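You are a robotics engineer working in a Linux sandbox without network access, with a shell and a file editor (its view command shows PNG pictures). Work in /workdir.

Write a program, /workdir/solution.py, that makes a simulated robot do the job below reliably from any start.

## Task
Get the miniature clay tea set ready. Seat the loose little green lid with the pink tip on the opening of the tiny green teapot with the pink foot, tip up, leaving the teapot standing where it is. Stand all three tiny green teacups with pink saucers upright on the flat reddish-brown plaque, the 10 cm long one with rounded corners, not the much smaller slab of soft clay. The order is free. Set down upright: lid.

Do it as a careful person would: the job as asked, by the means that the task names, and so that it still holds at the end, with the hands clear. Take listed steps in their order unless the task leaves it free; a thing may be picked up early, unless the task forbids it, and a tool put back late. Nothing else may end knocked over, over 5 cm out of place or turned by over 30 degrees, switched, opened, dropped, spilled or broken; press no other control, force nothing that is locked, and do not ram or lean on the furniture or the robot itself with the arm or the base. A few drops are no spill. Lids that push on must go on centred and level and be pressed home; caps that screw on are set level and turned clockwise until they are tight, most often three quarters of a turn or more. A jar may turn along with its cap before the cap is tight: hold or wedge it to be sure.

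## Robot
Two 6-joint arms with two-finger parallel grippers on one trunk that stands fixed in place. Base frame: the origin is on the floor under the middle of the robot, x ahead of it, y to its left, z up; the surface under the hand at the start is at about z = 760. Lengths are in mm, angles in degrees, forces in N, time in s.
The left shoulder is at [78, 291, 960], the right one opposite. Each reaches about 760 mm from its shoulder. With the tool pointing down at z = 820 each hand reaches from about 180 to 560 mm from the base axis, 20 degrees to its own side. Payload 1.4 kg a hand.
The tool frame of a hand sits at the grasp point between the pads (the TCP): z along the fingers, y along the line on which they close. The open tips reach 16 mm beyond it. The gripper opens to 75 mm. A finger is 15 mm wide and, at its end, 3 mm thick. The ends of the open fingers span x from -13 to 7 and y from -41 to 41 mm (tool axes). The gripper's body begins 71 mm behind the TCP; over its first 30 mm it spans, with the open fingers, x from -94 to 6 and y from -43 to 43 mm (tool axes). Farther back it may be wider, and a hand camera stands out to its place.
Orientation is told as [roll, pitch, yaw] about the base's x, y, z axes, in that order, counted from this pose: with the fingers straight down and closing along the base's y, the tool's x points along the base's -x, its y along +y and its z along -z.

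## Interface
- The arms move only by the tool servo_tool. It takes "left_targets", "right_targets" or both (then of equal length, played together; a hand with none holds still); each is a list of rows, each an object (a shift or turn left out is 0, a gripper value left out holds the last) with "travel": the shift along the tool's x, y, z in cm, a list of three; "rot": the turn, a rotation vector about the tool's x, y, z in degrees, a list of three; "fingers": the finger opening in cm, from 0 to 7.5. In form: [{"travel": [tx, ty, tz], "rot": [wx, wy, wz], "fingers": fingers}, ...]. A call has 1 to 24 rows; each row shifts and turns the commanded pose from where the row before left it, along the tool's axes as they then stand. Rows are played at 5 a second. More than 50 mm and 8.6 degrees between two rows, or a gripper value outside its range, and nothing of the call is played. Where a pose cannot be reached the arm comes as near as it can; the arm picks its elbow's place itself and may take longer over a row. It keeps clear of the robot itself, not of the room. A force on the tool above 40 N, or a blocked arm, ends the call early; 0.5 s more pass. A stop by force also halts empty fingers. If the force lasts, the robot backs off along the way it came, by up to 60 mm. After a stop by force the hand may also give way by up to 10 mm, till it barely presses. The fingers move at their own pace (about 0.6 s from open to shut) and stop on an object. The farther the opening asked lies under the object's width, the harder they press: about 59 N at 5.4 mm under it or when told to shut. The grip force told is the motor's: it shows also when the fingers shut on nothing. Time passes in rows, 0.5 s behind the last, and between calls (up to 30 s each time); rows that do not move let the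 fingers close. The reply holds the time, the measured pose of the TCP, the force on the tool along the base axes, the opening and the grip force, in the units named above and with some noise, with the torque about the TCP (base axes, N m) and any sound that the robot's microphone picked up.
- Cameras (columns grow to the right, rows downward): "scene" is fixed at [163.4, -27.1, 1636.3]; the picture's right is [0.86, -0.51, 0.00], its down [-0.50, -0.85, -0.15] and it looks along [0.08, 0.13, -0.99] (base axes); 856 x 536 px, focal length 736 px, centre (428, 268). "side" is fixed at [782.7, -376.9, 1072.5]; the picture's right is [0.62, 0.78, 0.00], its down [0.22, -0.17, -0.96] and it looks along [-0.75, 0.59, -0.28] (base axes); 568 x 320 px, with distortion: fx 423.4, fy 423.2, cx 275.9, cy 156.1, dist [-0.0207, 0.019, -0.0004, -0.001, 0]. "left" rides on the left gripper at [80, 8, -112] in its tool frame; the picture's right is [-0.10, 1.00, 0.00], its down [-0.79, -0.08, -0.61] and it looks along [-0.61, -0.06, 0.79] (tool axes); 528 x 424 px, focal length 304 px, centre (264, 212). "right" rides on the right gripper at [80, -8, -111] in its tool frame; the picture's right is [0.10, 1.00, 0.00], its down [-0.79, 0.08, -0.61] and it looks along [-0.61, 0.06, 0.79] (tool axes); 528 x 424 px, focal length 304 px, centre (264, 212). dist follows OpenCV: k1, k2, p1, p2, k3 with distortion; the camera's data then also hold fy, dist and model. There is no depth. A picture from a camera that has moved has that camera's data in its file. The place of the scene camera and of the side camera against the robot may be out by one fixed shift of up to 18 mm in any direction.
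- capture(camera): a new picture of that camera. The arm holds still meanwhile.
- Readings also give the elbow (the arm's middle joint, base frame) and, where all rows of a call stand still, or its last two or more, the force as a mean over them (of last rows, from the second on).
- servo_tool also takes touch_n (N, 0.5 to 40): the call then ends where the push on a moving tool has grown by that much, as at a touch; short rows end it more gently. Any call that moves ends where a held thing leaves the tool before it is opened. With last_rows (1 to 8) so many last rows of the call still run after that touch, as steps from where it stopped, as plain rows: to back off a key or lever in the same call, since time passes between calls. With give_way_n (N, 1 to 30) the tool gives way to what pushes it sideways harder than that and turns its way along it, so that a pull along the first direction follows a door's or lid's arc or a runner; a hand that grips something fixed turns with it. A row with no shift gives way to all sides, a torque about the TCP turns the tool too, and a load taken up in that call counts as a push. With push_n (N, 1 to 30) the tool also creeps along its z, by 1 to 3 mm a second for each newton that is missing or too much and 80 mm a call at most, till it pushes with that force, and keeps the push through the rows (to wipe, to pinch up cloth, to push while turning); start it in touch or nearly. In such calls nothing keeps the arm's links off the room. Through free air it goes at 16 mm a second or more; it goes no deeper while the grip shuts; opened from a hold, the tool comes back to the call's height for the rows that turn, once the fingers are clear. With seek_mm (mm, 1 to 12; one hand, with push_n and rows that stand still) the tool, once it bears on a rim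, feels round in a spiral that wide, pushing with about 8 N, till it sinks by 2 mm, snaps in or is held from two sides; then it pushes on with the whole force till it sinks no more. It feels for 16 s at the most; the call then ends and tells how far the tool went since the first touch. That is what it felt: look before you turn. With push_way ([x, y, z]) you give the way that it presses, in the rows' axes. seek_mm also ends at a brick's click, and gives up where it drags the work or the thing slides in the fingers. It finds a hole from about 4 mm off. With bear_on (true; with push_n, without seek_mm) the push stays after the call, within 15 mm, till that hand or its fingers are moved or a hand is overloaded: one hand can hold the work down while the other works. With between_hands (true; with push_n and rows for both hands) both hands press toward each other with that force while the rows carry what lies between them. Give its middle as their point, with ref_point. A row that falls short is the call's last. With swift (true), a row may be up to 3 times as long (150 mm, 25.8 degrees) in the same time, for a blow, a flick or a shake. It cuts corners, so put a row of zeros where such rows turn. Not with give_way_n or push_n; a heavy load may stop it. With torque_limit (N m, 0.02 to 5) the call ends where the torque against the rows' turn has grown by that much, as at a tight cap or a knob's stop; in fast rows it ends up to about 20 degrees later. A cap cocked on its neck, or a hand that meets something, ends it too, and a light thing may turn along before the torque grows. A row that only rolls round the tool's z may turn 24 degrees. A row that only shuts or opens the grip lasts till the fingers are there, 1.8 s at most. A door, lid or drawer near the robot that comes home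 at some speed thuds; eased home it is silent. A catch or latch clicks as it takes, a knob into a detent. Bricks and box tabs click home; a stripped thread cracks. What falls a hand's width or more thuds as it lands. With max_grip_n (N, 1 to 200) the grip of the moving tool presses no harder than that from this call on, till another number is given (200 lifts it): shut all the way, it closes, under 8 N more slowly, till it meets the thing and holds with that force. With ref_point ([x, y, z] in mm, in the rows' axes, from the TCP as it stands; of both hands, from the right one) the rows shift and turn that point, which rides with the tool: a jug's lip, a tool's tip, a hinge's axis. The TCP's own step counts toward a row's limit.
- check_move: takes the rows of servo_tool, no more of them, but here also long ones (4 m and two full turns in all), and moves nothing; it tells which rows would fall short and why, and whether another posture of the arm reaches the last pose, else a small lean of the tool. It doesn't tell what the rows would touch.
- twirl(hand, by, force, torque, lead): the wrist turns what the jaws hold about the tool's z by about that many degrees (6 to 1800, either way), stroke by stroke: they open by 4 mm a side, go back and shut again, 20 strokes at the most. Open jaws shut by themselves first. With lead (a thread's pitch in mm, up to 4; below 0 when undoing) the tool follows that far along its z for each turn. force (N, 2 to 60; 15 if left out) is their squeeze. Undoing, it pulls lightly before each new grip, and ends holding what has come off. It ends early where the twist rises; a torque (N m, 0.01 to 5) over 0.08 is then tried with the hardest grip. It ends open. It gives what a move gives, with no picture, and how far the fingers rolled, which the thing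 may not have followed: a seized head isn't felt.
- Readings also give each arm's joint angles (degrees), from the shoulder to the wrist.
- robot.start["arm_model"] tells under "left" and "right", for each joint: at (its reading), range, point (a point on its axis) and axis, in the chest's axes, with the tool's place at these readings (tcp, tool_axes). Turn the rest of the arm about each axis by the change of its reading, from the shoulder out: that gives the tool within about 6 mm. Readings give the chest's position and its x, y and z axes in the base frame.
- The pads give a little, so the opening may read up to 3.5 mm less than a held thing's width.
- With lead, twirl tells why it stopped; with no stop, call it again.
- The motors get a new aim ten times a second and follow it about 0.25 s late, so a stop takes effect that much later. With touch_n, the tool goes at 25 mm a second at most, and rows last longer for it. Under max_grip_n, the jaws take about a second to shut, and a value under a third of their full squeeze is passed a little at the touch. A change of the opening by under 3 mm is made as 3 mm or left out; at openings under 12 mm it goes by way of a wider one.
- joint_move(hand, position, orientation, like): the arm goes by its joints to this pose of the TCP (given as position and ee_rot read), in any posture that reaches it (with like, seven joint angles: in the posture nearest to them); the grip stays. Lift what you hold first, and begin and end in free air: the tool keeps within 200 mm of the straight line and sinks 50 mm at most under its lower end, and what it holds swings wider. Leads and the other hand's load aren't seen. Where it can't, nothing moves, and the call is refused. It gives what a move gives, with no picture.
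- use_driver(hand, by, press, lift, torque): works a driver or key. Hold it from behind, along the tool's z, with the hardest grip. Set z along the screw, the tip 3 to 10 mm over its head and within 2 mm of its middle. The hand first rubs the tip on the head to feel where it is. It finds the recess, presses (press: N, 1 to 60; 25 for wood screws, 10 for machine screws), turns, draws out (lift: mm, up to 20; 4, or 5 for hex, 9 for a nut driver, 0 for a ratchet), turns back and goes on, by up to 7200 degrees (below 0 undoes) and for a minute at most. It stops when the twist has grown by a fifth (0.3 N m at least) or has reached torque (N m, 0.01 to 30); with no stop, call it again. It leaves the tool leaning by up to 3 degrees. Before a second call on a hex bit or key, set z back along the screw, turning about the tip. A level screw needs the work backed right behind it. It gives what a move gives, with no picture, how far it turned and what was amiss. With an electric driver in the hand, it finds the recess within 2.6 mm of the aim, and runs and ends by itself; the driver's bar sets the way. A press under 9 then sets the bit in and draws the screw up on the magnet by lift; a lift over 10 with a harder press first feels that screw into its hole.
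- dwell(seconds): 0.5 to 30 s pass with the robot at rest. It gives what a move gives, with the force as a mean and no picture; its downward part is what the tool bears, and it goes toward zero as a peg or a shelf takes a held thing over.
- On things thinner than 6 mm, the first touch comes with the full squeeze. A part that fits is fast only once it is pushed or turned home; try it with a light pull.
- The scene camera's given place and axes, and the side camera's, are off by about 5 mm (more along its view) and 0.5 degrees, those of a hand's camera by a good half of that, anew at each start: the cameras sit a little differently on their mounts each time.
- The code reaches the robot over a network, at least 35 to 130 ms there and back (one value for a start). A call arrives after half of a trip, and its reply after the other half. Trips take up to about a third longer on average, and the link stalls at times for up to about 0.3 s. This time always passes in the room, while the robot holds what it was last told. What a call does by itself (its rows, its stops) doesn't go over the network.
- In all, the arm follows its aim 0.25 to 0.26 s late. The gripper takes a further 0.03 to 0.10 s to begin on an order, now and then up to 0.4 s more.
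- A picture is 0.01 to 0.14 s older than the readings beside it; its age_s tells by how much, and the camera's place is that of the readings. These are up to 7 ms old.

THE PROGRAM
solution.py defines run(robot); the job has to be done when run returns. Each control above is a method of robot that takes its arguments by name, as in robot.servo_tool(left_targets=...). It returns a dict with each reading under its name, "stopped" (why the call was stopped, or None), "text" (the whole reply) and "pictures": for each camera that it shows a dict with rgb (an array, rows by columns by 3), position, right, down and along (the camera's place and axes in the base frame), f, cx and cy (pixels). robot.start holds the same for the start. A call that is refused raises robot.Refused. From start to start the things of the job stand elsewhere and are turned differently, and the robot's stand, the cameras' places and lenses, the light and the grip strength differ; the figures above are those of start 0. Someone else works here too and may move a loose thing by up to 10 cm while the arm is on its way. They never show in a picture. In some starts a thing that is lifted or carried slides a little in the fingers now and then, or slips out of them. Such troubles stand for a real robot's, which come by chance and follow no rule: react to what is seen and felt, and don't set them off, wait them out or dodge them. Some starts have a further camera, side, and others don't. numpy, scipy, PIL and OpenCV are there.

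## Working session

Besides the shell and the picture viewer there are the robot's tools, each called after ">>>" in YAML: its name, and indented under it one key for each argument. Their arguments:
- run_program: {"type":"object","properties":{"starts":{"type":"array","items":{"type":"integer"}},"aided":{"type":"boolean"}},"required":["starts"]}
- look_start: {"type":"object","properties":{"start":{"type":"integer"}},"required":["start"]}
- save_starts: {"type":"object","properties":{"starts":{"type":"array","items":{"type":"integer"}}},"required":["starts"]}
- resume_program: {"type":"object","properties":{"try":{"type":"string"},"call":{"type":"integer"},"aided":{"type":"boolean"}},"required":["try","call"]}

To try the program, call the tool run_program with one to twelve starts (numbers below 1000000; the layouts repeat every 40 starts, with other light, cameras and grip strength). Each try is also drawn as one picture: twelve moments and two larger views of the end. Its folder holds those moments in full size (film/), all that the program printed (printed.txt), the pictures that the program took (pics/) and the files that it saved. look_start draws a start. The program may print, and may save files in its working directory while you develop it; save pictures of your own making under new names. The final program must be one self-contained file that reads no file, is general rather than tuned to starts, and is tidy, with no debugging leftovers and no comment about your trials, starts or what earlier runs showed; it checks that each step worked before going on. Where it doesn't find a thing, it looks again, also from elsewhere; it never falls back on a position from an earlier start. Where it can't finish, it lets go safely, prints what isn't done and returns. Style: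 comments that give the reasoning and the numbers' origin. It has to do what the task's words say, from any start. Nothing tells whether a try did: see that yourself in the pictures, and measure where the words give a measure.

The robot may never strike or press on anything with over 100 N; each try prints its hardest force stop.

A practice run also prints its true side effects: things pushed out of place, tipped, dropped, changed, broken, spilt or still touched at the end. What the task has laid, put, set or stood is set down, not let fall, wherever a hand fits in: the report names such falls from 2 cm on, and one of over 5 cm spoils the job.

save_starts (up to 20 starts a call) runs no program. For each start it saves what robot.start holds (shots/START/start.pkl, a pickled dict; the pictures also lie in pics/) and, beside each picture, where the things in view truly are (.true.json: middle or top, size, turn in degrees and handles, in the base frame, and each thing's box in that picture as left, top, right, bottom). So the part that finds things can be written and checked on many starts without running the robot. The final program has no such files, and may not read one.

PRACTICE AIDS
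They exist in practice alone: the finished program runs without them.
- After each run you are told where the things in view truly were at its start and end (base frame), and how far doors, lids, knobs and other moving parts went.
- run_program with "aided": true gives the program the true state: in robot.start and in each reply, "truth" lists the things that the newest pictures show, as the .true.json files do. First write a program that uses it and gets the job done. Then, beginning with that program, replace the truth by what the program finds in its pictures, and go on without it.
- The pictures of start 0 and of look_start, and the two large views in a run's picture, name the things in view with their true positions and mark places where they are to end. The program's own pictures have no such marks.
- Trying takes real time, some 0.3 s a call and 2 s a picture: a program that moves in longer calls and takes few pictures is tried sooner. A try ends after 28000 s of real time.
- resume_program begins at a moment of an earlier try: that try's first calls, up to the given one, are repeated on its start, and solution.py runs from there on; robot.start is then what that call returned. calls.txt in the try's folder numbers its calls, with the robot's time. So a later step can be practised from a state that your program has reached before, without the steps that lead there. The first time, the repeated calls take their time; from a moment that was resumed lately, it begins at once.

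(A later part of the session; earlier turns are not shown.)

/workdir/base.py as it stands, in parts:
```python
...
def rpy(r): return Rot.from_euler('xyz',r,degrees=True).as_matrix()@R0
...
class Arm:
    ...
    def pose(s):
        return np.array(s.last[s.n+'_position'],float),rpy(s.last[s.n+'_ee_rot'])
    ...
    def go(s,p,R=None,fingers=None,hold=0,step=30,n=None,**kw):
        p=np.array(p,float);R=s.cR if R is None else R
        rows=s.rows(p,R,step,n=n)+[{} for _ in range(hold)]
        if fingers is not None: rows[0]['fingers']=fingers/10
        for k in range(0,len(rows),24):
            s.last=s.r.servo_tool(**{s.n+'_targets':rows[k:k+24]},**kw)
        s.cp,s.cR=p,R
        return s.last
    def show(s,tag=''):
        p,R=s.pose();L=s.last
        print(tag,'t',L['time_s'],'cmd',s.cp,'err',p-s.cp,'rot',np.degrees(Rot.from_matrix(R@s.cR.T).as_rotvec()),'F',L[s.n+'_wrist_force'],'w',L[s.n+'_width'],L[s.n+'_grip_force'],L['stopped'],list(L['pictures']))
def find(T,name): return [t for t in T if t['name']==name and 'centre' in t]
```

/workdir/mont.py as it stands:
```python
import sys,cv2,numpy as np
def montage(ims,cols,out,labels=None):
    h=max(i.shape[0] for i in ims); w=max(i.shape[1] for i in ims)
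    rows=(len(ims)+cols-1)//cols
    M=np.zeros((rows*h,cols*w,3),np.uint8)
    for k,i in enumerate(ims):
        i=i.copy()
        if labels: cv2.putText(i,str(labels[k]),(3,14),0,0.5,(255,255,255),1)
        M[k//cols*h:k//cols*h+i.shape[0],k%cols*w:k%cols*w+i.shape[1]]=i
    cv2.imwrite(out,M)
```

View /workdir/v/a.png

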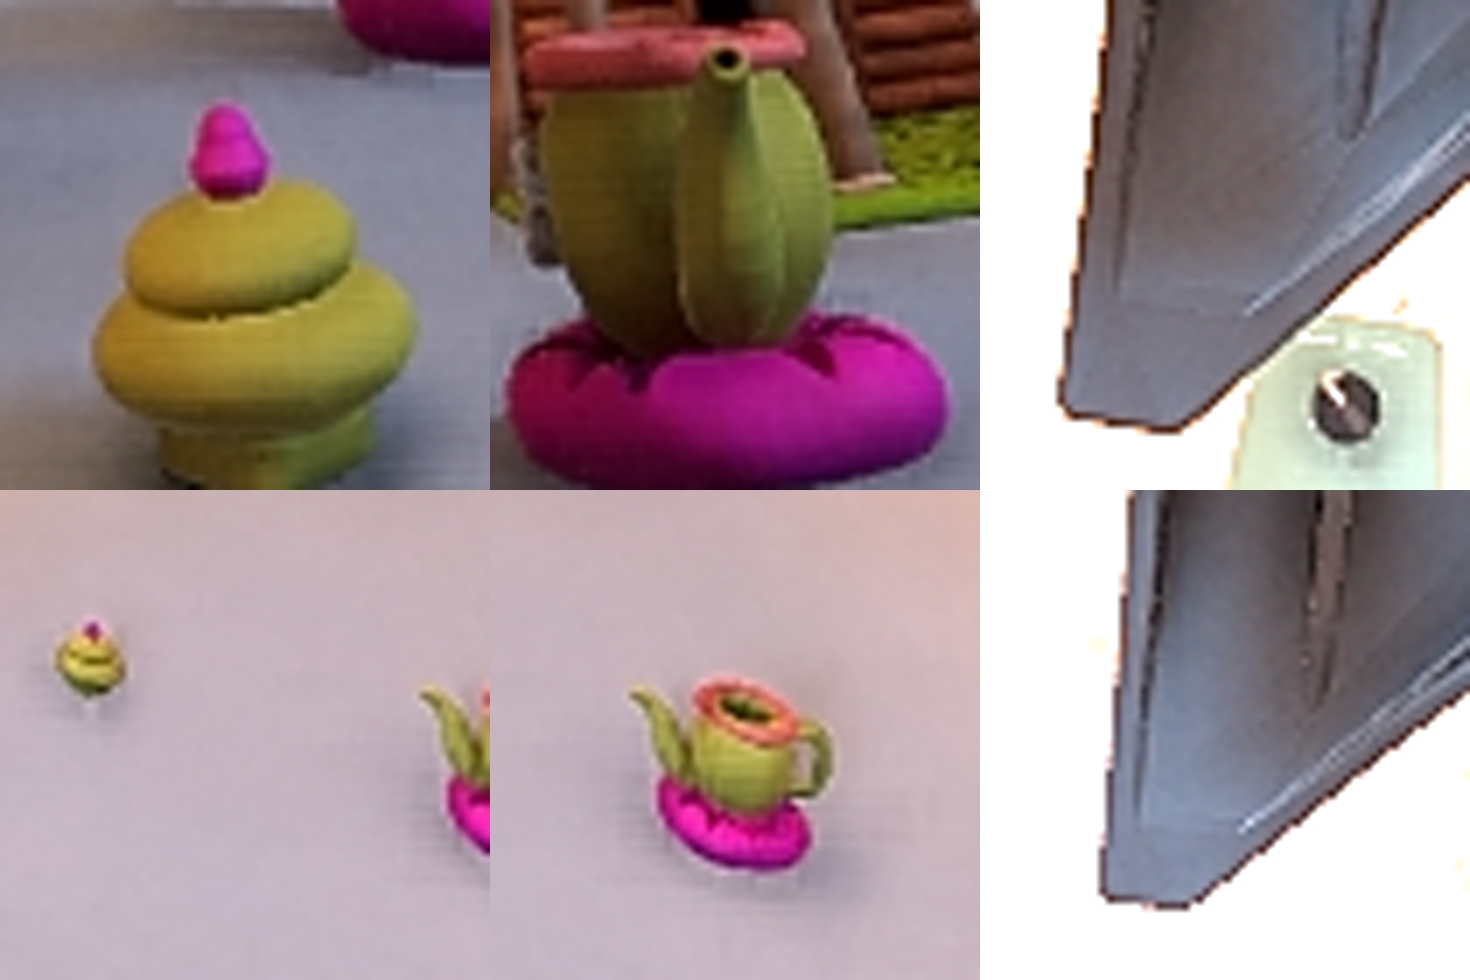

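```bash
cd /workdir; cat >> base.py <<'EOF'
J6=[0,1,3,4,5,6]
class Kin:
    def __init__(s,start,n):
        m=start['arm_model'][n]
        s.at=np.array(m['at'])[J6];s.pt=np.array(m['point'])[J6]+[0,0,960];s.ax=np.array(m['axis'],float)[J6]
        s.ax/=np.linalg.norm(s.ax,axis=1)[:,None]
        s.tcp=np.array(m['tcp'])+[0,0,960];s.R=Rot.from_matrix(np.array(m['tool_axes']).T).as_matrix()
    def fk(s,q,jac=False):
        R=np.eye(3);t=np.zeros(3);A=[];P=[]
        for a,p,d in zip(s.ax,s.pt,np.radians(q-s.at)):
            A.append(R@a);P.append(R@p+t)
            r=Rot.from_rotvec(a*d).as_matrix()
            t=t+R@(p-r@p);R=R@r
        p=R@s.tcp+t
        if jac:
            A=np.array(A);return p,R@s.R,np.vstack([np.radians(np.cross(A,p-np.array(P))).T,A.T])
        return p,R@s.R
    def ik(s,p,R,q):
        q=np.array(q,float)
        for k in range(20):
            p1,R1,J=s.fk(q,True)
            e=np.r_[p-p1,np.degrees(Rot.from_matrix(R@R1.T).as_rotvec())]
            d=np.linalg.solve(J,e);q+=d*min(1,20/max(abs(d).max(),1e-9))
            if abs(d).max()<1e-5:break
        return q
def cap(robot,cam,tag):
    r=robot.capture(camera=cam);p=r['pictures'][cam];p['truth']=r.get('truth')
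    pickle.dump(p,open(tag+'.pkl','wb'));return p
EOF
cat base.py > solution.py; cat >> solution.py <<'EOF'
def run(robot):
    L=Arm(robot,'left');K=Kin(robot.start,'left');log=[]
    L.go([480,230,860],rpy([0,0,0]));L.show('a')
    L.last=robot.joint_move(hand='left',position=[480,230,840],orientation=[0,0,0]);L.cp=np.array([480,230,840.]);L.show('jm')
    q=K.ik(L.cp,L.cR,K.at)
    def step(q,tag):
        p,R=K.fk(q);L.go(p,R)
        log.append((tag,q.copy(),dict(L.last,truth=None)))
    for j,s in enumerate([.04,.04,.05,.08,.1,.15]):
        for sg,n in ((1,25),(-1,50),(1,25)):
            for k in range(n):
                q[j]+=sg*s;step(q,j)
    pickle.dump((log,robot.start['arm_model']),open('log.pkl','wb'))
EOF
```

```text
(no output)
```

>>> run_program:
  starts: [3]

```text
start 3: the program ran to its end; ended at 510 s after 602 calls; force stops 0; side effects: none; picture: runs/005_start3/film.png
truly, at the start (base frame, mm): clay teapot lid middle [344.0, 304.0, 766.0], turned -150.0 degrees; clay teapot middle [488.0, 203.0, 771.0], turned 126.0 degrees; clay teacup with pressed-on saucer middle [455.0, -123.0, 770.0], turned 120.0 degrees; clay base plaque top [330.0, 50.0, 766.0], turned -90.0 degrees; clay teacup with pressed-on saucer middle [465.0, -86.0, 769.0], turned -128.0 degrees; clay teacup with pressed-on saucer middle [462.0, -54.0, 769.0], turned -78.0 degrees; clay base plaque middle [330.0, 50.0, 763.0], turned -90.0 degrees; small wooden tray middle [465.0, -85.0, 764.0], turned -90.0 degrees; orange clay figurine middle [462.0, 67.0, 779.0], turned -90.0 degrees; clay plate middle [457.0, -218.0, 769.0], turned -90.0 degrees; clay cooking stove middle [493.0, -212.0, 774.0], turned -82.0 degrees; clay ox middle [489.0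, 74.0, 787.0], turned -90.0 degrees; clay plate middle [457.0, -252.0, 769.0], turned -90.0 degrees; clay watermelon middle [534.0, 53.0, 804.0], turned -90.0 degrees; clay watermelon half middle [530.0, 64.0, 800.0], turned -90.0 degrees; clay watermelon half middle [533.0, 74.0, 800.0], turned -90.0 degrees
truly, at the end (base frame, mm): clay teapot lid middle [344.0, 304.0, 766.0], turned -150.0 degrees; clay teapot middle [488.0, 203.0, 771.0], turned 126.0 degrees; clay teacup with pressed-on saucer middle [455.0, -123.0, 770.0], turned 120.0 degrees; clay base plaque top [330.0, 50.0, 766.0], turned -90.0 degrees; clay teacup with pressed-on saucer middle [465.0, -86.0, 769.0], turned -128.0 degrees; clay teacup with pressed-on saucer middle [462.0, -54.0, 769.0], turned -78.0 degrees; blue clay figurine middle [585.0, 235.0, 782.0], turned -90.0 degrees; clay doll middle [594.0, 217.0, 784.0], turned -90.0 degrees; pink clay figurine middle [612.0, 300.0, 783.0], turned -90.0 degrees; clay house door middle [600.0, 147.0, 773.0], turned to 38.0 degrees (shut 0.0, open 100.0); clay ox middle [489.0, 74.0, 787.0], turned -90.0 degrees; clay log house middle [604.0, 149.0, 797.0], turned -90.0 degrees; clay watermelon half middle [533.0, 74.0, 800.0], turned -90.0 degrees; clay rose middle [631.0, 267.0, 776.0], turned -90.0 degrees; orange clay figurine middle [462.0, 67.0, 779.0], turned -90.0 degrees; clay strawberry middle [548.0, 72.0, 801.0], turned -90.0 degrees
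truly, parts that move: clay house door turns from 0 (shut) to 100 (open) degrees: 38 at the start, 38 to 38 on the way, 38 at the end
a t 3.2 cmd [480. 230. 860.] err [-1.9  0.2  3.2] rot [-0.3 -0.4 -0.3] F [-10.7, 2.2, -0.6] w 75.0 0.2 None []
jm t 4.1 cmd [480. 230. 840.] err [ 2.2 -0.4  6.5] rot [-0.3 -0.8 -0.3] F [-4.1, 1.4, 2.2] w 75.0 0.0 None []
```

```bash
cd /workdir; python3 -c "import matplotlib; print(matplotlib.__version__)"; cat > an1.py <<'EOF'
from base import *
log,am=pickle.load(open('runs/005_start3/log.pkl','rb'))
K=Kin({'arm_model':am},'left')
QC=np.array([l[1] for l in log]);QR=np.array([np.array(l[2]['left_joint angles'])[J6] for l in log])
P=np.array([l[2]['left_position'] for l in log]);E=np.array([l[2]['left_ee_rot'] for l in log])
F=np.array([K.fk(q)[0] for q in QR])
print('fk-pos',(F-P).mean(0),(F-P).std(0))
QI=np.array([K.ik(p,rpy(e),q) for p,e,q in zip(P,E,QR)])
print('ik-q',(QI-QR).mean(0),(QI-QR).std(0))
print(K.fk(QR[0],True)[2])
W=1500;im=np.full((6*170,W,3),255,np.uint8)
for j in range(6):
    c=QC[0,j];sc=[55,55,45,28,22,15][j]
    for arr,col in ((QC,(0,0,255)),(QR,(0,160,0)),(QI,(255,0,0))):
        pts=np.c_[np.arange(600)*2.5,j*170+85-(arr[:,j]-c)*sc].astype(np.int32)
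        cv2.polylines(im,[pts],False,col,1)
cv2.imwrite('v/a.png',im)
for j in range(6):
    d=(QI-QC)[j*100:j*100+100,j]; print(j,'up',d[15:25].mean().round(2),d[90:].mean().round(2),'down',d[60:75].mean().round(2), 'sd',d[60:75].std().round(3))
for j in range(4):
    print(j,np.round(np.linalg.norm(np.diff(P[j*100+44:j*100+75],axis=0),axis=1),1))
EOF
python3 an1.py
```

```text
fk-pos [ 0.04 -0.09  0.03] [0.25 0.25 0.27]
ik-q [-0.   -0.01  0.02 -0.01  0.02 -0.01] [0.03 0.06 0.08 0.07 0.04 0.04]
[[-1.24 -1.95 -4.93 -4.16  0.44 -0.01]
 [-7.37  0.3   0.75  0.63  2.87 -0.77]
 [-0.   -7.12 -3.63  0.7  -0.12  0.  ]
 [ 0.    0.15  0.15  0.15  0.99 -0.01]
 [ 0.    0.99  0.99  0.99 -0.15  0.01]
 [-1.    0.   -0.   -0.    0.01  1.  ]]
0 up -0.26 -0.26 down 0.19 sd 0.044
1 up -0.63 0.23 down 1.0 sd 0.105
2 up 0.44 0.0 down -0.19 sd 0.334
3 up 0.01 -0.19 down 0.04 sd 0.16
4 up -0.4 -0.48 down 0.58 sd 0.091
5 up -0.54 -0.51 down 0.41 sd 0.161
0 [0.1 0.1 0.8 0.  0.5 0.3 0.6 0.1 0.6 0.1 0.5 0.1 0.1 0.8 0.1 0.5 0.5 0.1 0.  0.4 0.5 0.3 1.1 0.6 0.1 0.5 0.1 0.1 0.3 0.3]
1 [1.2 0.1 0.3 0.  0.  0.1 0.1 0.4 0.  0.7 0.5 0.5 2.8 1.  0.4 0.4 0.  0.1 0.  0.1 0.7 0.2 1.3 0.4 0.3 0.1 0.3 0.7 0.2 0. ]
2 [0.3 0.1 0.3 1.7 0.1 0.  0.2 0.2 2.  0.3 0.1 2.6 0.4 0.4 0.2 0.  0.1 1.3 0.2 0.4 0.  0.1 2.  0.1 0.4 0.1 3.5 0.7 0.3 0.2]
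3 [0.1 0.2 0.1 0.1 1.6 0.3 0.  0.2 0.  0.8 0.2 0.3 1.5 0.5 0.1 1.8 0.1 0.1 0.3 1.8 0.2 0.2 0.1 0.  2.  0.1 0.  0.1 0.  1.8]Traceback (most recent call last):
  File "<string>", line 1, in <module>
    import matplotlib; print(matplotlib.__version__)
    ^^^^^^^^^^^^^^^^^
ModuleNotFoundError: No module named 'matplotlib'
```

View /workdir/v/a.png

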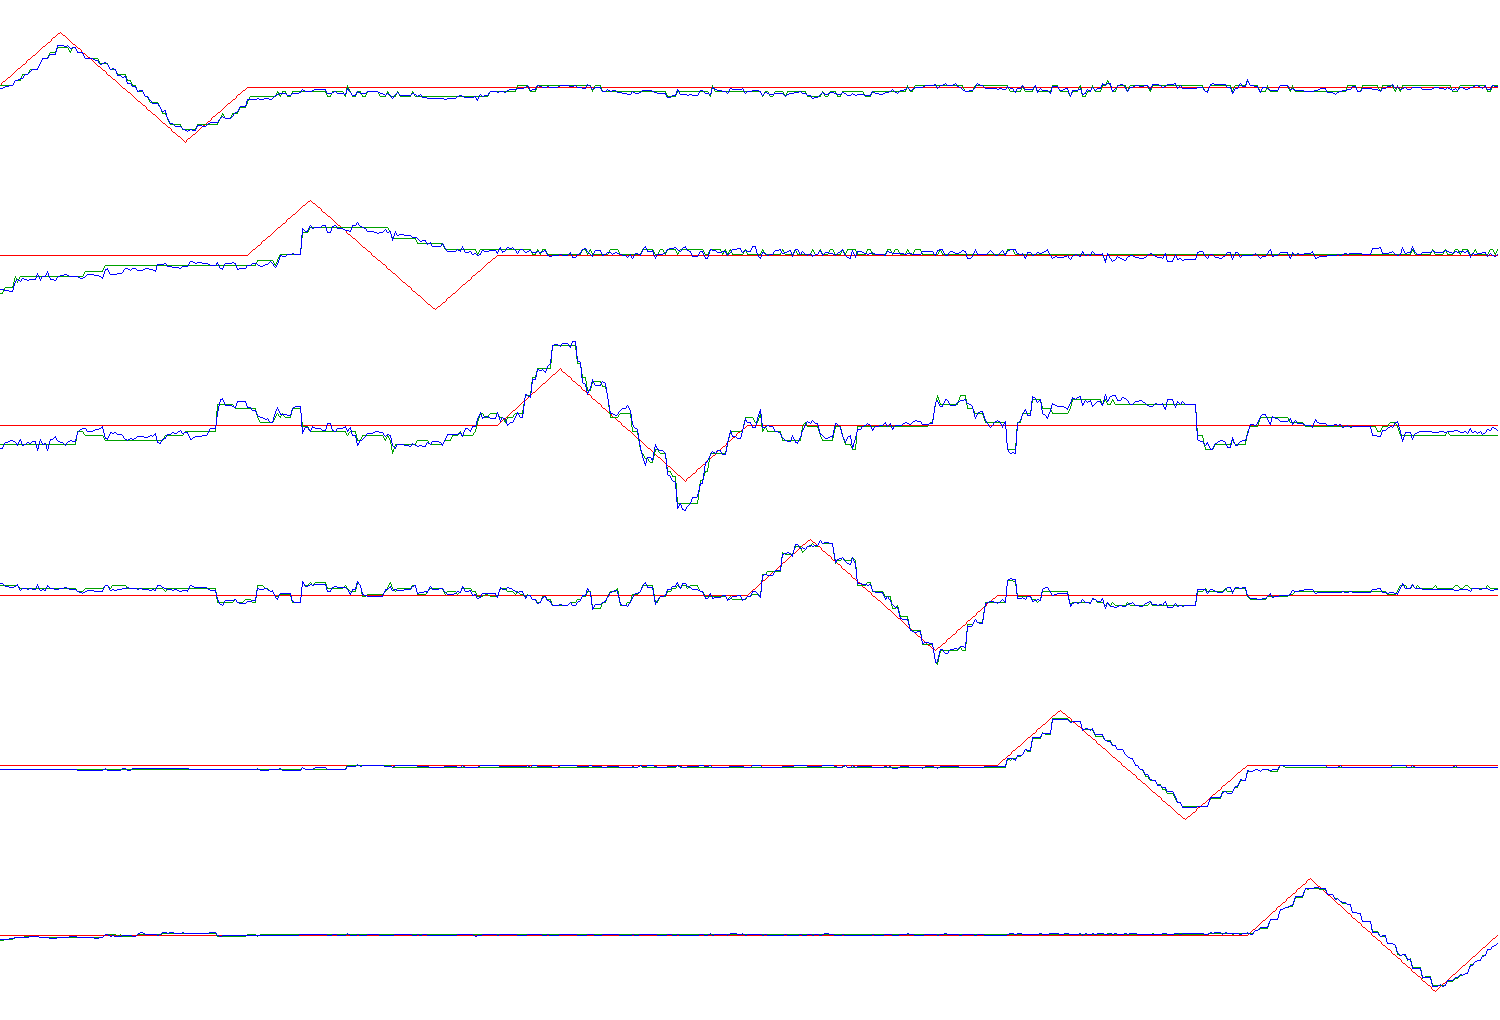

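```bash
cd /workdir; cat >> an1.py <<'EOF'
Fo=np.array([l[2]['left_wrist_force']+l[2]['left_ft_torque'] for l in log])
TAU=[]
for q,f in zip(QI,Fo):
    J=K.fk(q,True)[2].copy();J[:3]*=180/np.pi/1000
    TAU.append(J.T@f)
TAU=np.array(TAU);D=np.radians(QI-QC)
for j in range(6):
    a=np.polyfit(D[:,j],TAU[:,j],1);print(j,a,np.std(TAU[:,j]-np.polyval(a,D[:,j])),np.std(TAU[:,j]))
T=np.array([l[2]['time_s'] for l in log])
print(np.round(np.diff(T)[390:420],1))
for k in list(range(398,410))+list(range(474,482))+list(range(212,226)):
    print(k,T[k],P[k],(QI-QC)[k],TAU[k,:4])
EOF
python3 an1.py | tail -42
```

```text
3 [0.1 0.2 0.1 0.1 1.6 0.3 0.  0.2 0.  0.8 0.2 0.3 1.5 0.5 0.1 1.8 0.1 0.1 0.3 1.8 0.2 0.2 0.1 0.  2.  0.1 0.  0.1 0.  1.8]
0 [15.23  0.01] 0.22414634989313958 0.2257236454397962
1 [7.65 0.07] 0.4935572936614511 0.49512279791887315
2 [-1.23  0.13] 0.9019702989053378 0.9019966626831304
3 [52.03  0.06] 0.6730221877076443 0.7080350376477307
4 [4.62 0.02] 0.09063584791317875 0.09206974185972971
5 [ 5.57 -0.01] 0.04469070677856593 0.04864930258030168
[0.9 0.8 0.8 0.9 0.8 0.9 0.8 0.8 0.9 0.8 0.9 0.8 0.9 0.8 0.8 0.9 0.8 0.9 1.  0.8 0.9 0.8 0.9 0.8 0.8 0.9 0.8 0.9 0.8 0.9]
398 340.6 [480.8 229.9 839.6] [-0.03 -0.01  0.08 -0.2  -0.07 -0.03] [-0.    0.26  0.3   0.16]
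399 341.5 [480.8 230.  839.5] [-0.04 -0.01  0.1  -0.3  -0.07 -0.04] [-0.08 -0.72 -1.22 -0.89]
400 342.3 [480.5 229.8 839.3] [-0.01  0.05  0.06 -0.22 -0.18 -0.01] [-0.15  0.45  1.51  1.32]
401 343.2 [480.7 230.  839.5] [-0.04  0.08 -0.05 -0.15 -0.28 -0.04] [-0.02 -0.34 -0.24 -0.05]
402 344.0 [480.8 230.  839.6] [-0.04 -0.01  0.08 -0.28 -0.37 -0.04] [-0.18 -0.21 -1.32 -1.3 ]
403 344.9 [480.5 230.7 841.9] [ 0.01  0.06 -0.54  0.53 -0.1   0.01] [-0.15  1.02  1.63  1.1 ]
404 345.7 [480.7 230.9 842. ] [-0.03  0.09 -0.63  0.58 -0.2   0.07] [0.06 0.9  1.26 0.79]
405 346.5 [480.7 230.9 841.9] [-0.03  0.1  -0.62  0.57 -0.3   0.07] [0.09 0.36 1.02 0.9 ]
406 347.4 [480.8 231.2 842. ] [-0.1   0.09 -0.63  0.57 -0.5   0.  ] [-0.19 -0.06 -0.34 -0.32]
407 348.2 [480.4 231.3 839.5] [-0.03  0.03  0.04 -0.11 -0.39  0.07] [ 0.26 -0.7  -1.15 -0.77]
408 349.1 [480.3 231.3 839.5] [-0.03  0.    0.09 -0.13 -0.49  0.07] [-0.05 -0.79 -1.   -0.57]
409 350.1 [479.3 231.2 838.8] [ 0.04  0.03  0.24 -0.1  -0.52  0.04] [-0.03  0.81  1.25  0.81]
474 404.7 [478.6 224.7 838.9] [-0.03 -0.07  0.46 -0.38  0.58  0.08] [-0.23  0.07  0.19  0.16]
475 405.6 [478.6 224.7 838.9] [-0.03 -0.07  0.46 -0.38  0.48  0.08] [0.61 0.73 0.92 0.55]
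476 406.4 [478.6 224.7 838.9] [-0.03 -0.07  0.46 -0.38  0.38  0.08] [-0.14  0.02  0.37  0.39]
477 407.2 [478.6 224.7 838.9] [-0.03 -0.07  0.46 -0.38  0.28  0.08] [-0.07  0.35  0.56  0.37]
478 408.1 [478.6 224.7 838.9] [-0.03 -0.07  0.46 -0.38  0.18  0.08] [0.02 0.34 0.5  0.33]
479 408.9 [479.9 224.4 841.3] [-0.01  0.04 -0.31  0.19  0.09  0.1 ] [-0.33  0.61  1.55  1.31]
480 409.8 [480.  224.4 841.3] [-0.01  0.07 -0.36  0.21 -0.01  0.1 ] [-0.15  0.39  1.27  1.14]
481 410.6 [480.  224.4 841.3] [-0.01  0.07 -0.36  0.21 -0.11  0.1 ] [0.06 0.67 1.22 0.88]
212 183.7 [476.8 230.6 837.2] [-0.06  0.09 -0.03 -0.01 -0.1   0.04] [ 0.19 -0.38 -0.84 -0.67]
213 184.5 [475.5 230.9 836. ] [-0.05  0.05  0.3  -0.15 -0.04  0.05] [-0.16 -0.67 -1.3  -0.98]
214 185.3 [475.5 230.9 836. ] [-0.05  0.05  0.25 -0.15 -0.04  0.05] [ 0.07 -0.81 -1.34 -0.96]
215 186.2 [474.8 230.4 835. ] [ 0.03  0.06  0.43 -0.29 -0.05  0.03] [-0.34 -0.15  0.28  0.42]
216 187.0 [474.8 230.5 835.2] [ 0.02  0.05  0.36 -0.26 -0.05  0.02] [-0.31 -0.1  -0.57 -0.54]
217 187.8 [474.  230.7 835.2] [-0.    0.06  0.33 -0.09 -0.08 -0.01] [-0.18 -0.17  0.16  0.31]
218 188.7 [474.1 230.7 835.3] [-0.01  0.08  0.22 -0.05 -0.08 -0.01] [0.02 0.32 0.44 0.25]
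219 189.5 [474.2 230.6 835.4] [ 0.01 -0.01  0.29 -0.18 -0.07  0.01] [-0.07 -0.6  -1.15 -0.88]
220 190.4 [474.1 230.7 835.3] [-0.   -0.03  0.31 -0.22 -0.07 -0.  ] [-0.21 -0.32 -0.75 -0.61]
221 191.2 [472.5 230.8 833.6] [ 0.   -0.01  0.67 -0.36 -0.11 -0.  ] [ 0.24 -0.28 -1.   -0.88]
222 192.1 [472.5 230.8 833.5] [ 0.   -0.    0.64 -0.38 -0.11 -0.  ] [-0.01 -0.86 -1.44 -0.99]
223 192.9 [472.5 230.8 833.5] [ 0.   -0.    0.59 -0.38 -0.11 -0.  ] [ 0.27 -0.48 -1.24 -1.01]
224 193.7 [472.5 230.8 833.5] [ 0.04  0.01  0.51 -0.35 -0.01  0.03] [-0.18 -0.63 -1.19 -0.88]
225 194.6 [472.4 230.8 833.5] [ 0.04 -0.01  0.6  -0.38 -0.01  0.04] [-0.22 -0.51 -1.18 -0.93]
```

```bash
cd /workdir; cat base.py > solution.py; cat >> solution.py <<'EOF'
def run(robot):
    T=robot.start['truth'];rng=np.random.default_rng(0)
    lid=np.array(find(T,'clay teapot lid')[0]['centre']);pot=np.array(find(T,'clay teapot')[0]['centre'])
    L=Arm(robot,'left');pics=[]
    def shot(tag):
        p=robot.capture(camera='left')['pictures']['left'];p['tag']=tag;p['read']={k:v for k,v in L.last.items() if k.startswith('left')};p['cmd']=L.cp.copy();pics.append(p)
    L.go([330,200,900],rpy([0,0,0]));shot('w75')
    for w in (50,30,12,0):
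        L.go(L.cp,fingers=w,hold=4);shot(f'w{w}')
    L.go(pot+[0,0,100],fingers=30,hold=1);shot('pot')
    g=[(x,y,z) for x in (-30,0,20) for y in (-30,0,30) for z in (50,80)]
    for i in rng.permutation(len(g)):
        L.go(pot+g[i],hold=1);shot('pot')
    for d in ((0,12,55),(0,-12,55),(12,0,55),(-12,0,55),(0,0,67),(0,0,45)):
        L.go(pot+d,hold=1);L.go(pot+[0,0,55],hold=1);shot('pot')
    for n in (1,3,8):
        E=[]
        for k in range(8):
            L.go(pot+[0,0,75],hold=1);L.go(pot+[0,0,55],n=n,hold=1);E.append(L.pose()[0]-L.cp)
        print(n,np.mean(E,0),np.std(E,0),np.array(E)[:,0],np.array(E)[:,2])
    L.go(pot+[0,0,100]);L.go(lid+[0,0,100])
    for d in ((0,0,70),(0,30,45),(0,-30,45),(-30,0,45),(20,0,45),(0,0,45),(0,0,30)):
        L.go(lid+d,hold=1);shot('lid')
    pickle.dump(dict(pics=pics,pot=pot,lid=lid,am=robot.start['arm_model']),open('pics.pkl','wb'))
EOF
cat > last.sh <<'EOF'
#!/bin/bash
ls -d runs/* | tail -${1:-1}
EOF
chmod +x last.sh
```

```text
(no output)
```

>>> run_program:
  starts: [3,7,16]
  aided: true

```text
start 3: the program ran to its end; ended at 129 s after 130 calls; force stops 0; side effects: none; picture: runs/006_start3/film.png
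truly, at the start (base frame, mm): clay teapot lid middle [344.0, 304.0, 766.0], turned -150.0 degrees; clay teapot middle [488.0, 203.0, 771.0], turned 126.0 degrees; clay teacup with pressed-on saucer middle [455.0, -123.0, 770.0], turned 120.0 degrees; clay base plaque top [330.0, 50.0, 766.0], turned -90.0 degrees; clay teacup with pressed-on saucer middle [465.0, -86.0, 769.0], turned -128.0 degrees; clay teacup with pressed-on saucer middle [462.0, -54.0, 769.0], turned -78.0 degrees; clay base plaque middle [330.0, 50.0, 763.0], turned -90.0 degrees; small wooden tray middle [465.0, -85.0, 764.0], turned -90.0 degrees; orange clay figurine middle [462.0, 67.0, 779.0], turned -90.0 degrees; clay plate middle [457.0, -218.0, 769.0], turned -90.0 degrees; clay cooking stove middle [493.0, -212.0, 774.0], turned -82.0 degrees; clay ox middle [489.0, 74.0, 787.0], turned -90.0 degrees; clay plate middle [457.0, -252.0, 769.0], turned -90.0 degrees; clay watermelon middle [534.0, 53.0, 804.0], turned -90.0 degrees; clay watermelon half middle [530.0, 64.0, 800.0], turned -90.0 degrees; clay watermelon half middle [533.0, 74.0, 800.0], turned -90.0 degrees
truly, at the end (base frame, mm): clay teapot lid middle [344.0, 304.0, 766.0], turned -150.0 degrees; clay teapot middle [488.0, 203.0, 771.0], turned 126.0 degrees; clay teacup with pressed-on saucer middle [455.0, -123.0, 770.0], turned 120.0 degrees; clay base plaque top [330.0, 50.0, 766.0], turned -90.0 degrees; clay teacup with pressed-on saucer middle [465.0, -86.0, 769.0], turned -128.0 degrees; clay teacup with pressed-on saucer middle [462.0, -54.0, 769.0], turned -78.0 degrees; clay base plaque middle [330.0, 50.0, 763.0], turned -90.0 degrees; small wooden tray middle [465.0, -85.0, 764.0], turned -90.0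 degrees; pea of soft clay middle [542.0, 436.0, 772.0]; blue clay figurine middle [585.0, 235.0, 782.0], turned -90.0 degrees; orange clay figurine middle [462.0, 67.0, 779.0], turned -90.0 degrees; clay doll middle [594.0, 217.0, 784.0], turned -90.0 degrees; clay plate middle [457.0, -218.0, 769.0], turned -90.0 degrees; pink clay figurine middle [612.0, 300.0, 783.0], turned -90.0 degrees; clay ox middle [489.0, 74.0, 787.0], turned -90.0 degrees; white work tile middle [525.0, 510.0, 763.0], turned -90.0 degrees
truly, parts that move: clay house door turns from 0 (shut) to 100 (open) degrees: 38 at the start, 38 to 38 on the way, 38 at the end
1 [ 0.71 -1.21  4.55] [1.11 0.54 1.36] [ 0.2  0.1 -0.8  2.2 -0.6  0.8  2.2  1.6] [4.1 4.  3.7 6.6 1.9 5.  5.7 5.4]
3 [ 1.5  -1.19  5.53] [0.68 0.25 0.79] [0.3 1.6 2.4 1.6 0.8 1.7 1.2 2.4] [4.7 5.7 7.4 5.5 4.9 5.7 4.9 5.4]
8 [ 0.75 -0.99  4.35] [0.4  0.28 0.59] [0.7 0.4 0.8 0.5 1.4 1.4 0.4 0.4] [4.7 4.1 5.  3.8 4.7 5.2 3.5 3.8]

start 7: the program ran to its end; ended at 120 s after 130 calls; force stops 0; side effects: none; picture: runs/006_start7/film.png
truly, at the start (base frame, mm): clay teapot lid middle [303.0, 242.0, 766.0], turned -40.0 degrees; clay teapot middle [482.0, 303.0, 771.0], turned 118.0 degrees; clay teacup with pressed-on saucer middle [462.0, -68.0, 770.0], turned -70.0 degrees; clay base plaque top [330.0, 100.0, 766.0], turned -90.0 degrees; clay teacup with pressed-on saucer middle [465.0, -36.0, 769.0], turned -128.0 degrees; clay teacup with pressed-on saucer middle [462.0, -4.0, 769.0], turned -78.0 degrees; clay base plaque middle [330.0, 100.0, 763.0], turned -90.0 degrees; small wooden tray middle [465.0, -35.0, 764.0], turned -90.0 degrees; clay plate middle [457.0, -168.0, 769.0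], turned -90.0 degrees; orange clay figurine middle [462.0, 117.0, 779.0], turned -90.0 degrees; clay plate middle [457.0, -202.0, 769.0], turned -90.0 degrees; clay cooking stove middle [493.0, -162.0, 774.0], turned -82.0 degrees; clay ox middle [490.0, 123.0, 787.0], turned -90.0 degrees; clay flatbread middle [459.0, -240.0, 769.0], turned -90.0 degrees; clay griddle middle [497.0, -210.0, 770.0], turned -110.0 degrees; clay watermelon middle [534.0, 102.0, 804.0], turned -90.0 degrees
truly, at the end (base frame, mm): clay teapot lid middle [303.0, 242.0, 766.0], turned -40.0 degrees; clay teapot middle [482.0, 303.0, 771.0], turned 118.0 degrees; clay teacup with pressed-on saucer middle [462.0, -68.0, 770.0], turned -70.0 degrees; clay base plaque top [330.0, 100.0, 766.0], turned -90.0 degrees; clay teacup with pressed-on saucer middle [465.0, -36.0, 769.0], turned -128.0 degrees; clay teacup with pressed-on saucer middle [462.0, -4.0, 769.0], turned -78.0 degrees; clay base plaque middle [330.0, 100.0, 763.0], turned -90.0 degrees; orange clay figurine middle [462.0, 117.0, 779.0], turned -90.0 degrees; clay ox middle [490.0, 123.0, 787.0], turned -90.0 degrees; clay watermelon half middle [533.0, 124.0, 800.0], turned -90.0 degrees; clay watermelon half middle [530.0, 114.0, 800.0], turned -90.0 degrees; small wooden tray middle [465.0, -35.0, 764.0], turned -90.0 degrees; clay watermelon middle [534.0, 102.0, 804.0], turned -90.0 degrees; clay fruit cart middle [546.0, 111.0, 780.0], turned -90.0 degrees; clay strawberry middle [548.0, 121.0, 801.0], turned -90.0 degrees; clay orange middle [559.0, 122.0, 803.0], turned -90.0 degrees
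truly, parts that move: clay house door turns from 0 (shut) to 100 (open) degrees: 38 at the start, 38 to 38 on the way, 38 at the end
1 [2.15 0.01 2.56] [0.93 0.19 1.32] [2.1 2.  2.7 0.9 2.5 0.8 3.9 2.3] [1.9 2.  2.8 1.4 2.7 0.8 5.3 3.6]
3 [ 1.75 -0.06  4.6 ] [0.69 0.28 0.72] [1.7 1.6 2.4 1.1 2.9 2.  0.5 1.8] [4.7 4.7 5.  4.5 5.9 4.8 3.3 3.9]
8 [1.53 0.41 4.34] [0.51 0.17 0.44] [2.1 1.1 0.9 2.3 1.7 0.8 1.6 1.7] [4.8 3.9 4.  5.  4.7 4.1 4.5 3.7]

start 16: the program ran to its end; ended at 118 s after 130 calls; force stops 0; side effects: none; picture: runs/006_start16/film.png
truly, at the start (base frame, mm): clay teapot lid middle [338.0, 139.0, 766.0], turned 33.0 degrees; clay teapot middle [523.0, 219.0, 771.0], turned 67.0 degrees; clay teacup with pressed-on saucer middle [512.0, -118.0, 770.0], turned -70.0 degrees; clay base plaque top [380.0, 50.0, 766.0], turned -90.0 degrees; clay teacup with pressed-on saucer middle [515.0, -86.0, 769.0], turned -128.0 degrees; clay teacup with pressed-on saucer middle [494.0, -46.0, 769.0], turned -20.0 degrees; clay base plaque middle [380.0, 50.0, 763.0], turned -90.0 degrees; orange clay figurine middle [512.0, 67.0, 779.0], turned -90.0 degrees; clay ox middle [539.0, 73.0, 787.0], turned -90.0 degrees; small wooden tray middle [515.0, -85.0, 764.0], turned -90.0 degrees; clay watermelon half middle [583.0, 74.0, 800.0], turned -90.0 degrees; clay watermelon half middle [580.0, 64.0, 800.0], turned -90.0 degrees; clay plate middle [507.0, -218.0, 769.0], turned -90.0 degrees; clay watermelon middle [584.0, 52.0, 804.0], turned -90.0 degrees; clay strawberry middle [598.0, 71.0, 801.0], turned -90.0 degrees; clay plate middle [507.0, -252.0, 769.0], turned -90.0 degrees
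truly, at the end (base frame, mm): clay teapot lid middle [338.0, 139.0, 766.0], turned 33.0 degrees; clay teapot middle [523.0, 219.0, 771.0], turned 67.0 degrees; clay teacup with pressed-on saucer middle [512.0, -118.0, 770.0], turned -70.0 degrees; clay base plaque top [380.0, 50.0, 766.0], turned -90.0 degrees; clay teacup with pressed-on saucer middle [515.0, -86.0, 769.0], turned -128.0 degrees; clay teacup with pressed-on saucer middle [494.0, -46.0, 769.0], turned -20.0 degrees; clay base plaque middle [380.0, 50.0, 763.0], turned -90.0 degrees; orange clay figurine middle [512.0, 67.0, 779.0], turned -90.0 degrees; clay ox middle [539.0, 73.0, 787.0], turned -90.0 degrees; clay watermelon half middle [583.0, 74.0, 800.0], turned -90.0 degrees; clay watermelon half middle [580.0, 64.0, 800.0], turned -90.0 degrees; clay watermelon middle [584.0, 52.0, 804.0], turned -90.0 degrees; clay fruit cart middle [596.0, 61.0, 780.0], turned -90.0 degrees; clay strawberry middle [598.0, 71.0, 801.0], turned -90.0 degrees; clay apple middle [605.0, 63.0, 802.0], turned -90.0 degrees; clay orange middle [609.0, 72.0, 803.0], turned -90.0 degrees
truly, parts that move: clay house door turns from 0 (shut) to 100 (open) degrees: 38 at the start, 38 to 38 on the way, 38 at the end
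1 [-10.25  22.18   2.02] [1.24 0.31 2.11] [-11.4  -8.3  -8.4  -9.9 -10.  -11.3 -11.6 -11.1] [ 0.2  4.3  5.3  3.9  2.4  0.8 -0.4 -0.3]
3 [-11.46  22.31   0.29] [0.81 0.34 1.08] [-12.1 -10.3 -12.2 -10.5 -11.3 -10.7 -12.2 -12.4] [-0.5  2.1  0.1  1.6 -0.1  0.8 -0.3 -1.4]
8 [-11.57  22.57  -0.36] [0.55 0.15 0.86] [-12.  -12.7 -11.2 -11.  -11.5 -11.  -11.3 -11.9] [-1.  -2.   0.6 -0.3  0.   0.7  0.1 -1. ]
```

```bash
cd /workdir; python3 -c "
from base import *
from mont import *
D=pickle.load(open('runs/006_start16/pics.pkl','rb'))
for p in D['pics'][:14]: print(p['tag'],p['cmd'],np.array(p['read']['left_position'])-p['cmd'],p['read']['left_ee_rot'],p['read']['left_width'],p['read']['left_joint angles'])
ims=[]
for s in (3,7,16):
    D=pickle.load(open(f'runs/006_start{s}/pics.pkl','rb'))
    for k in (24,29,36):
        p=D['pics'][k];X=D['pot' if p['tag']=='pot' else 'lid']
        v=np.array([p['right'],p['down'],p['along']])@(X-p['position']);u=(v[:2]/v[2]*p['f']+[p['cx'],p['cy']]).astype(int)
        ims.append(cv2.resize(p['rgb'][u[1]-50:u[1]+50,u[0]-50:u[0]+50,::-1],None,fx=4,fy=4,interpolation=cv2.INTER_CUBIC))
    ims.append(cv2.resize(D['pics'][4]['rgb'][140:240,214:314,::-1],None,fx=4,fy=4,interpolation=cv2.INTER_CUBIC))
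    print(p['f'],p['cx'],p['cy'],[k for k in p])
montage(ims,4,'v/a.png')
"; head -12 runs/006_start16/calls.txt
```

```text
w75 [330. 200. 900.] [3.6 0.6 4. ] [-0.4, -0.8, 0.2] 75.0 [17.3, 14.7, 0.0, 105.3, 59.1, 89.9, 17.5]
w50 [330. 200. 900.] [2.8 1.  2.3] [-0.2, -0.4, 0.2] 50.1 [17.3, 15.1, 0.0, 105.3, 59.2, 89.9, 17.5]
w30 [330. 200. 900.] [2.7 1.1 2.2] [-0.2, -0.4, 0.2] 30.0 [17.3, 15.0, 0.0, 105.3, 59.2, 89.9, 17.5]
w12 [330. 200. 900.] [2.7 1.1 2.2] [-0.2, -0.3, 0.2] 12.0 [17.3, 15.1, 0.0, 105.3, 59.2, 89.9, 17.5]
w0 [330. 200. 900.] [2.7 1.1 2.2] [-0.2, -0.3, 0.2] 0.0 [17.3, 15.1, 0.0, 105.3, 59.2, 89.9, 17.5]
pot [523. 219. 871.] [-1.7 -1.3  4.4] [0.0, -0.4, 0.4] 30.0 [9.2, 67.7, 0.0, 23.2, 88.7, 90.1, 9.6]
pot [493. 219. 821.] [-1.   1.9 -3.4] [0.2, 0.7, 0.2] 30.0 [9.4, 55.9, 0.0, 59.5, 65.4, 90.1, 9.7]
pot [523. 249. 821.] [ 1.2 -0.3  4.5] [0.1, -0.4, 0.5] 30.0 [5.8, 64.0, 0.0, 42.0, 73.7, 90.1, 6.2]
pot [493. 219. 851.] [ 1.1  1.2 -2.6] [0.2, 0.6, 0.0] 30.0 [9.5, 54.9, 0.0, 54.2, 71.5, 90.1, 9.5]
pot [543. 189. 821.] [-10.6   6.9  11.2] [-0.1, -0.8, 0.0] 30.0 [11.4, 76.6, 0.0, 15.2, 87.4, 90.0, 11.5]
pot [493. 189. 821.] [-12.3   8.2   0.2] [0.1, 0.4, -0.1] 30.0 [12.5, 53.3, 0.0, 63.3, 63.7, 90.0, 12.4]
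pot [493. 249. 821.] [-12.5   7.    0.5] [0.2, 0.5, 0.3] 30.0 [5.5, 51.0, 0.0, 67.7, 61.9, 90.2, 5.8]
pot [523. 189. 851.] [-10.8   6.6   8.8] [-0.1, -0.6, -0.2] 30.0 [11.9, 61.8, 0.0, 38.3, 79.2, 90.0, 11.7]
pot [493. 249. 851.] [-11.9   6.1  -0.1] [0.2, 0.4, 0.3] 30.0 [5.5, 49.3, 0.0, 63.8, 67.3, 90.2, 5.8]
303.8 264.0 212.0 ['position', 'right', 'down', 'along', 'f', 'cx', 'cy', 'age_s', 'rgb', 'tag', 'read', 'cmd']
303.8 264.0 212.0 ['position', 'right', 'down', 'along', 'f', 'cx', 'cy', 'age_s', 'rgb', 'tag', 'read', 'cmd']
303.8 264.0 212.0 ['position', 'right', 'down', 'along', 'f', 'cx', 'cy', 'age_s', 'rgb', 'tag', 'read', 'cmd']
1 1.4 s servo_tool
2 1.4 s capture
3 3.2 s servo_tool
4 3.3 s capture
5 5.1 s servo_tool
6 5.1 s capture
7 6.9 s servo_tool
8 6.9 s capture
9 8.7 s servo_tool
10 8.8 s capture
11 10.9 s servo_tool
12 11.0 s capture
```

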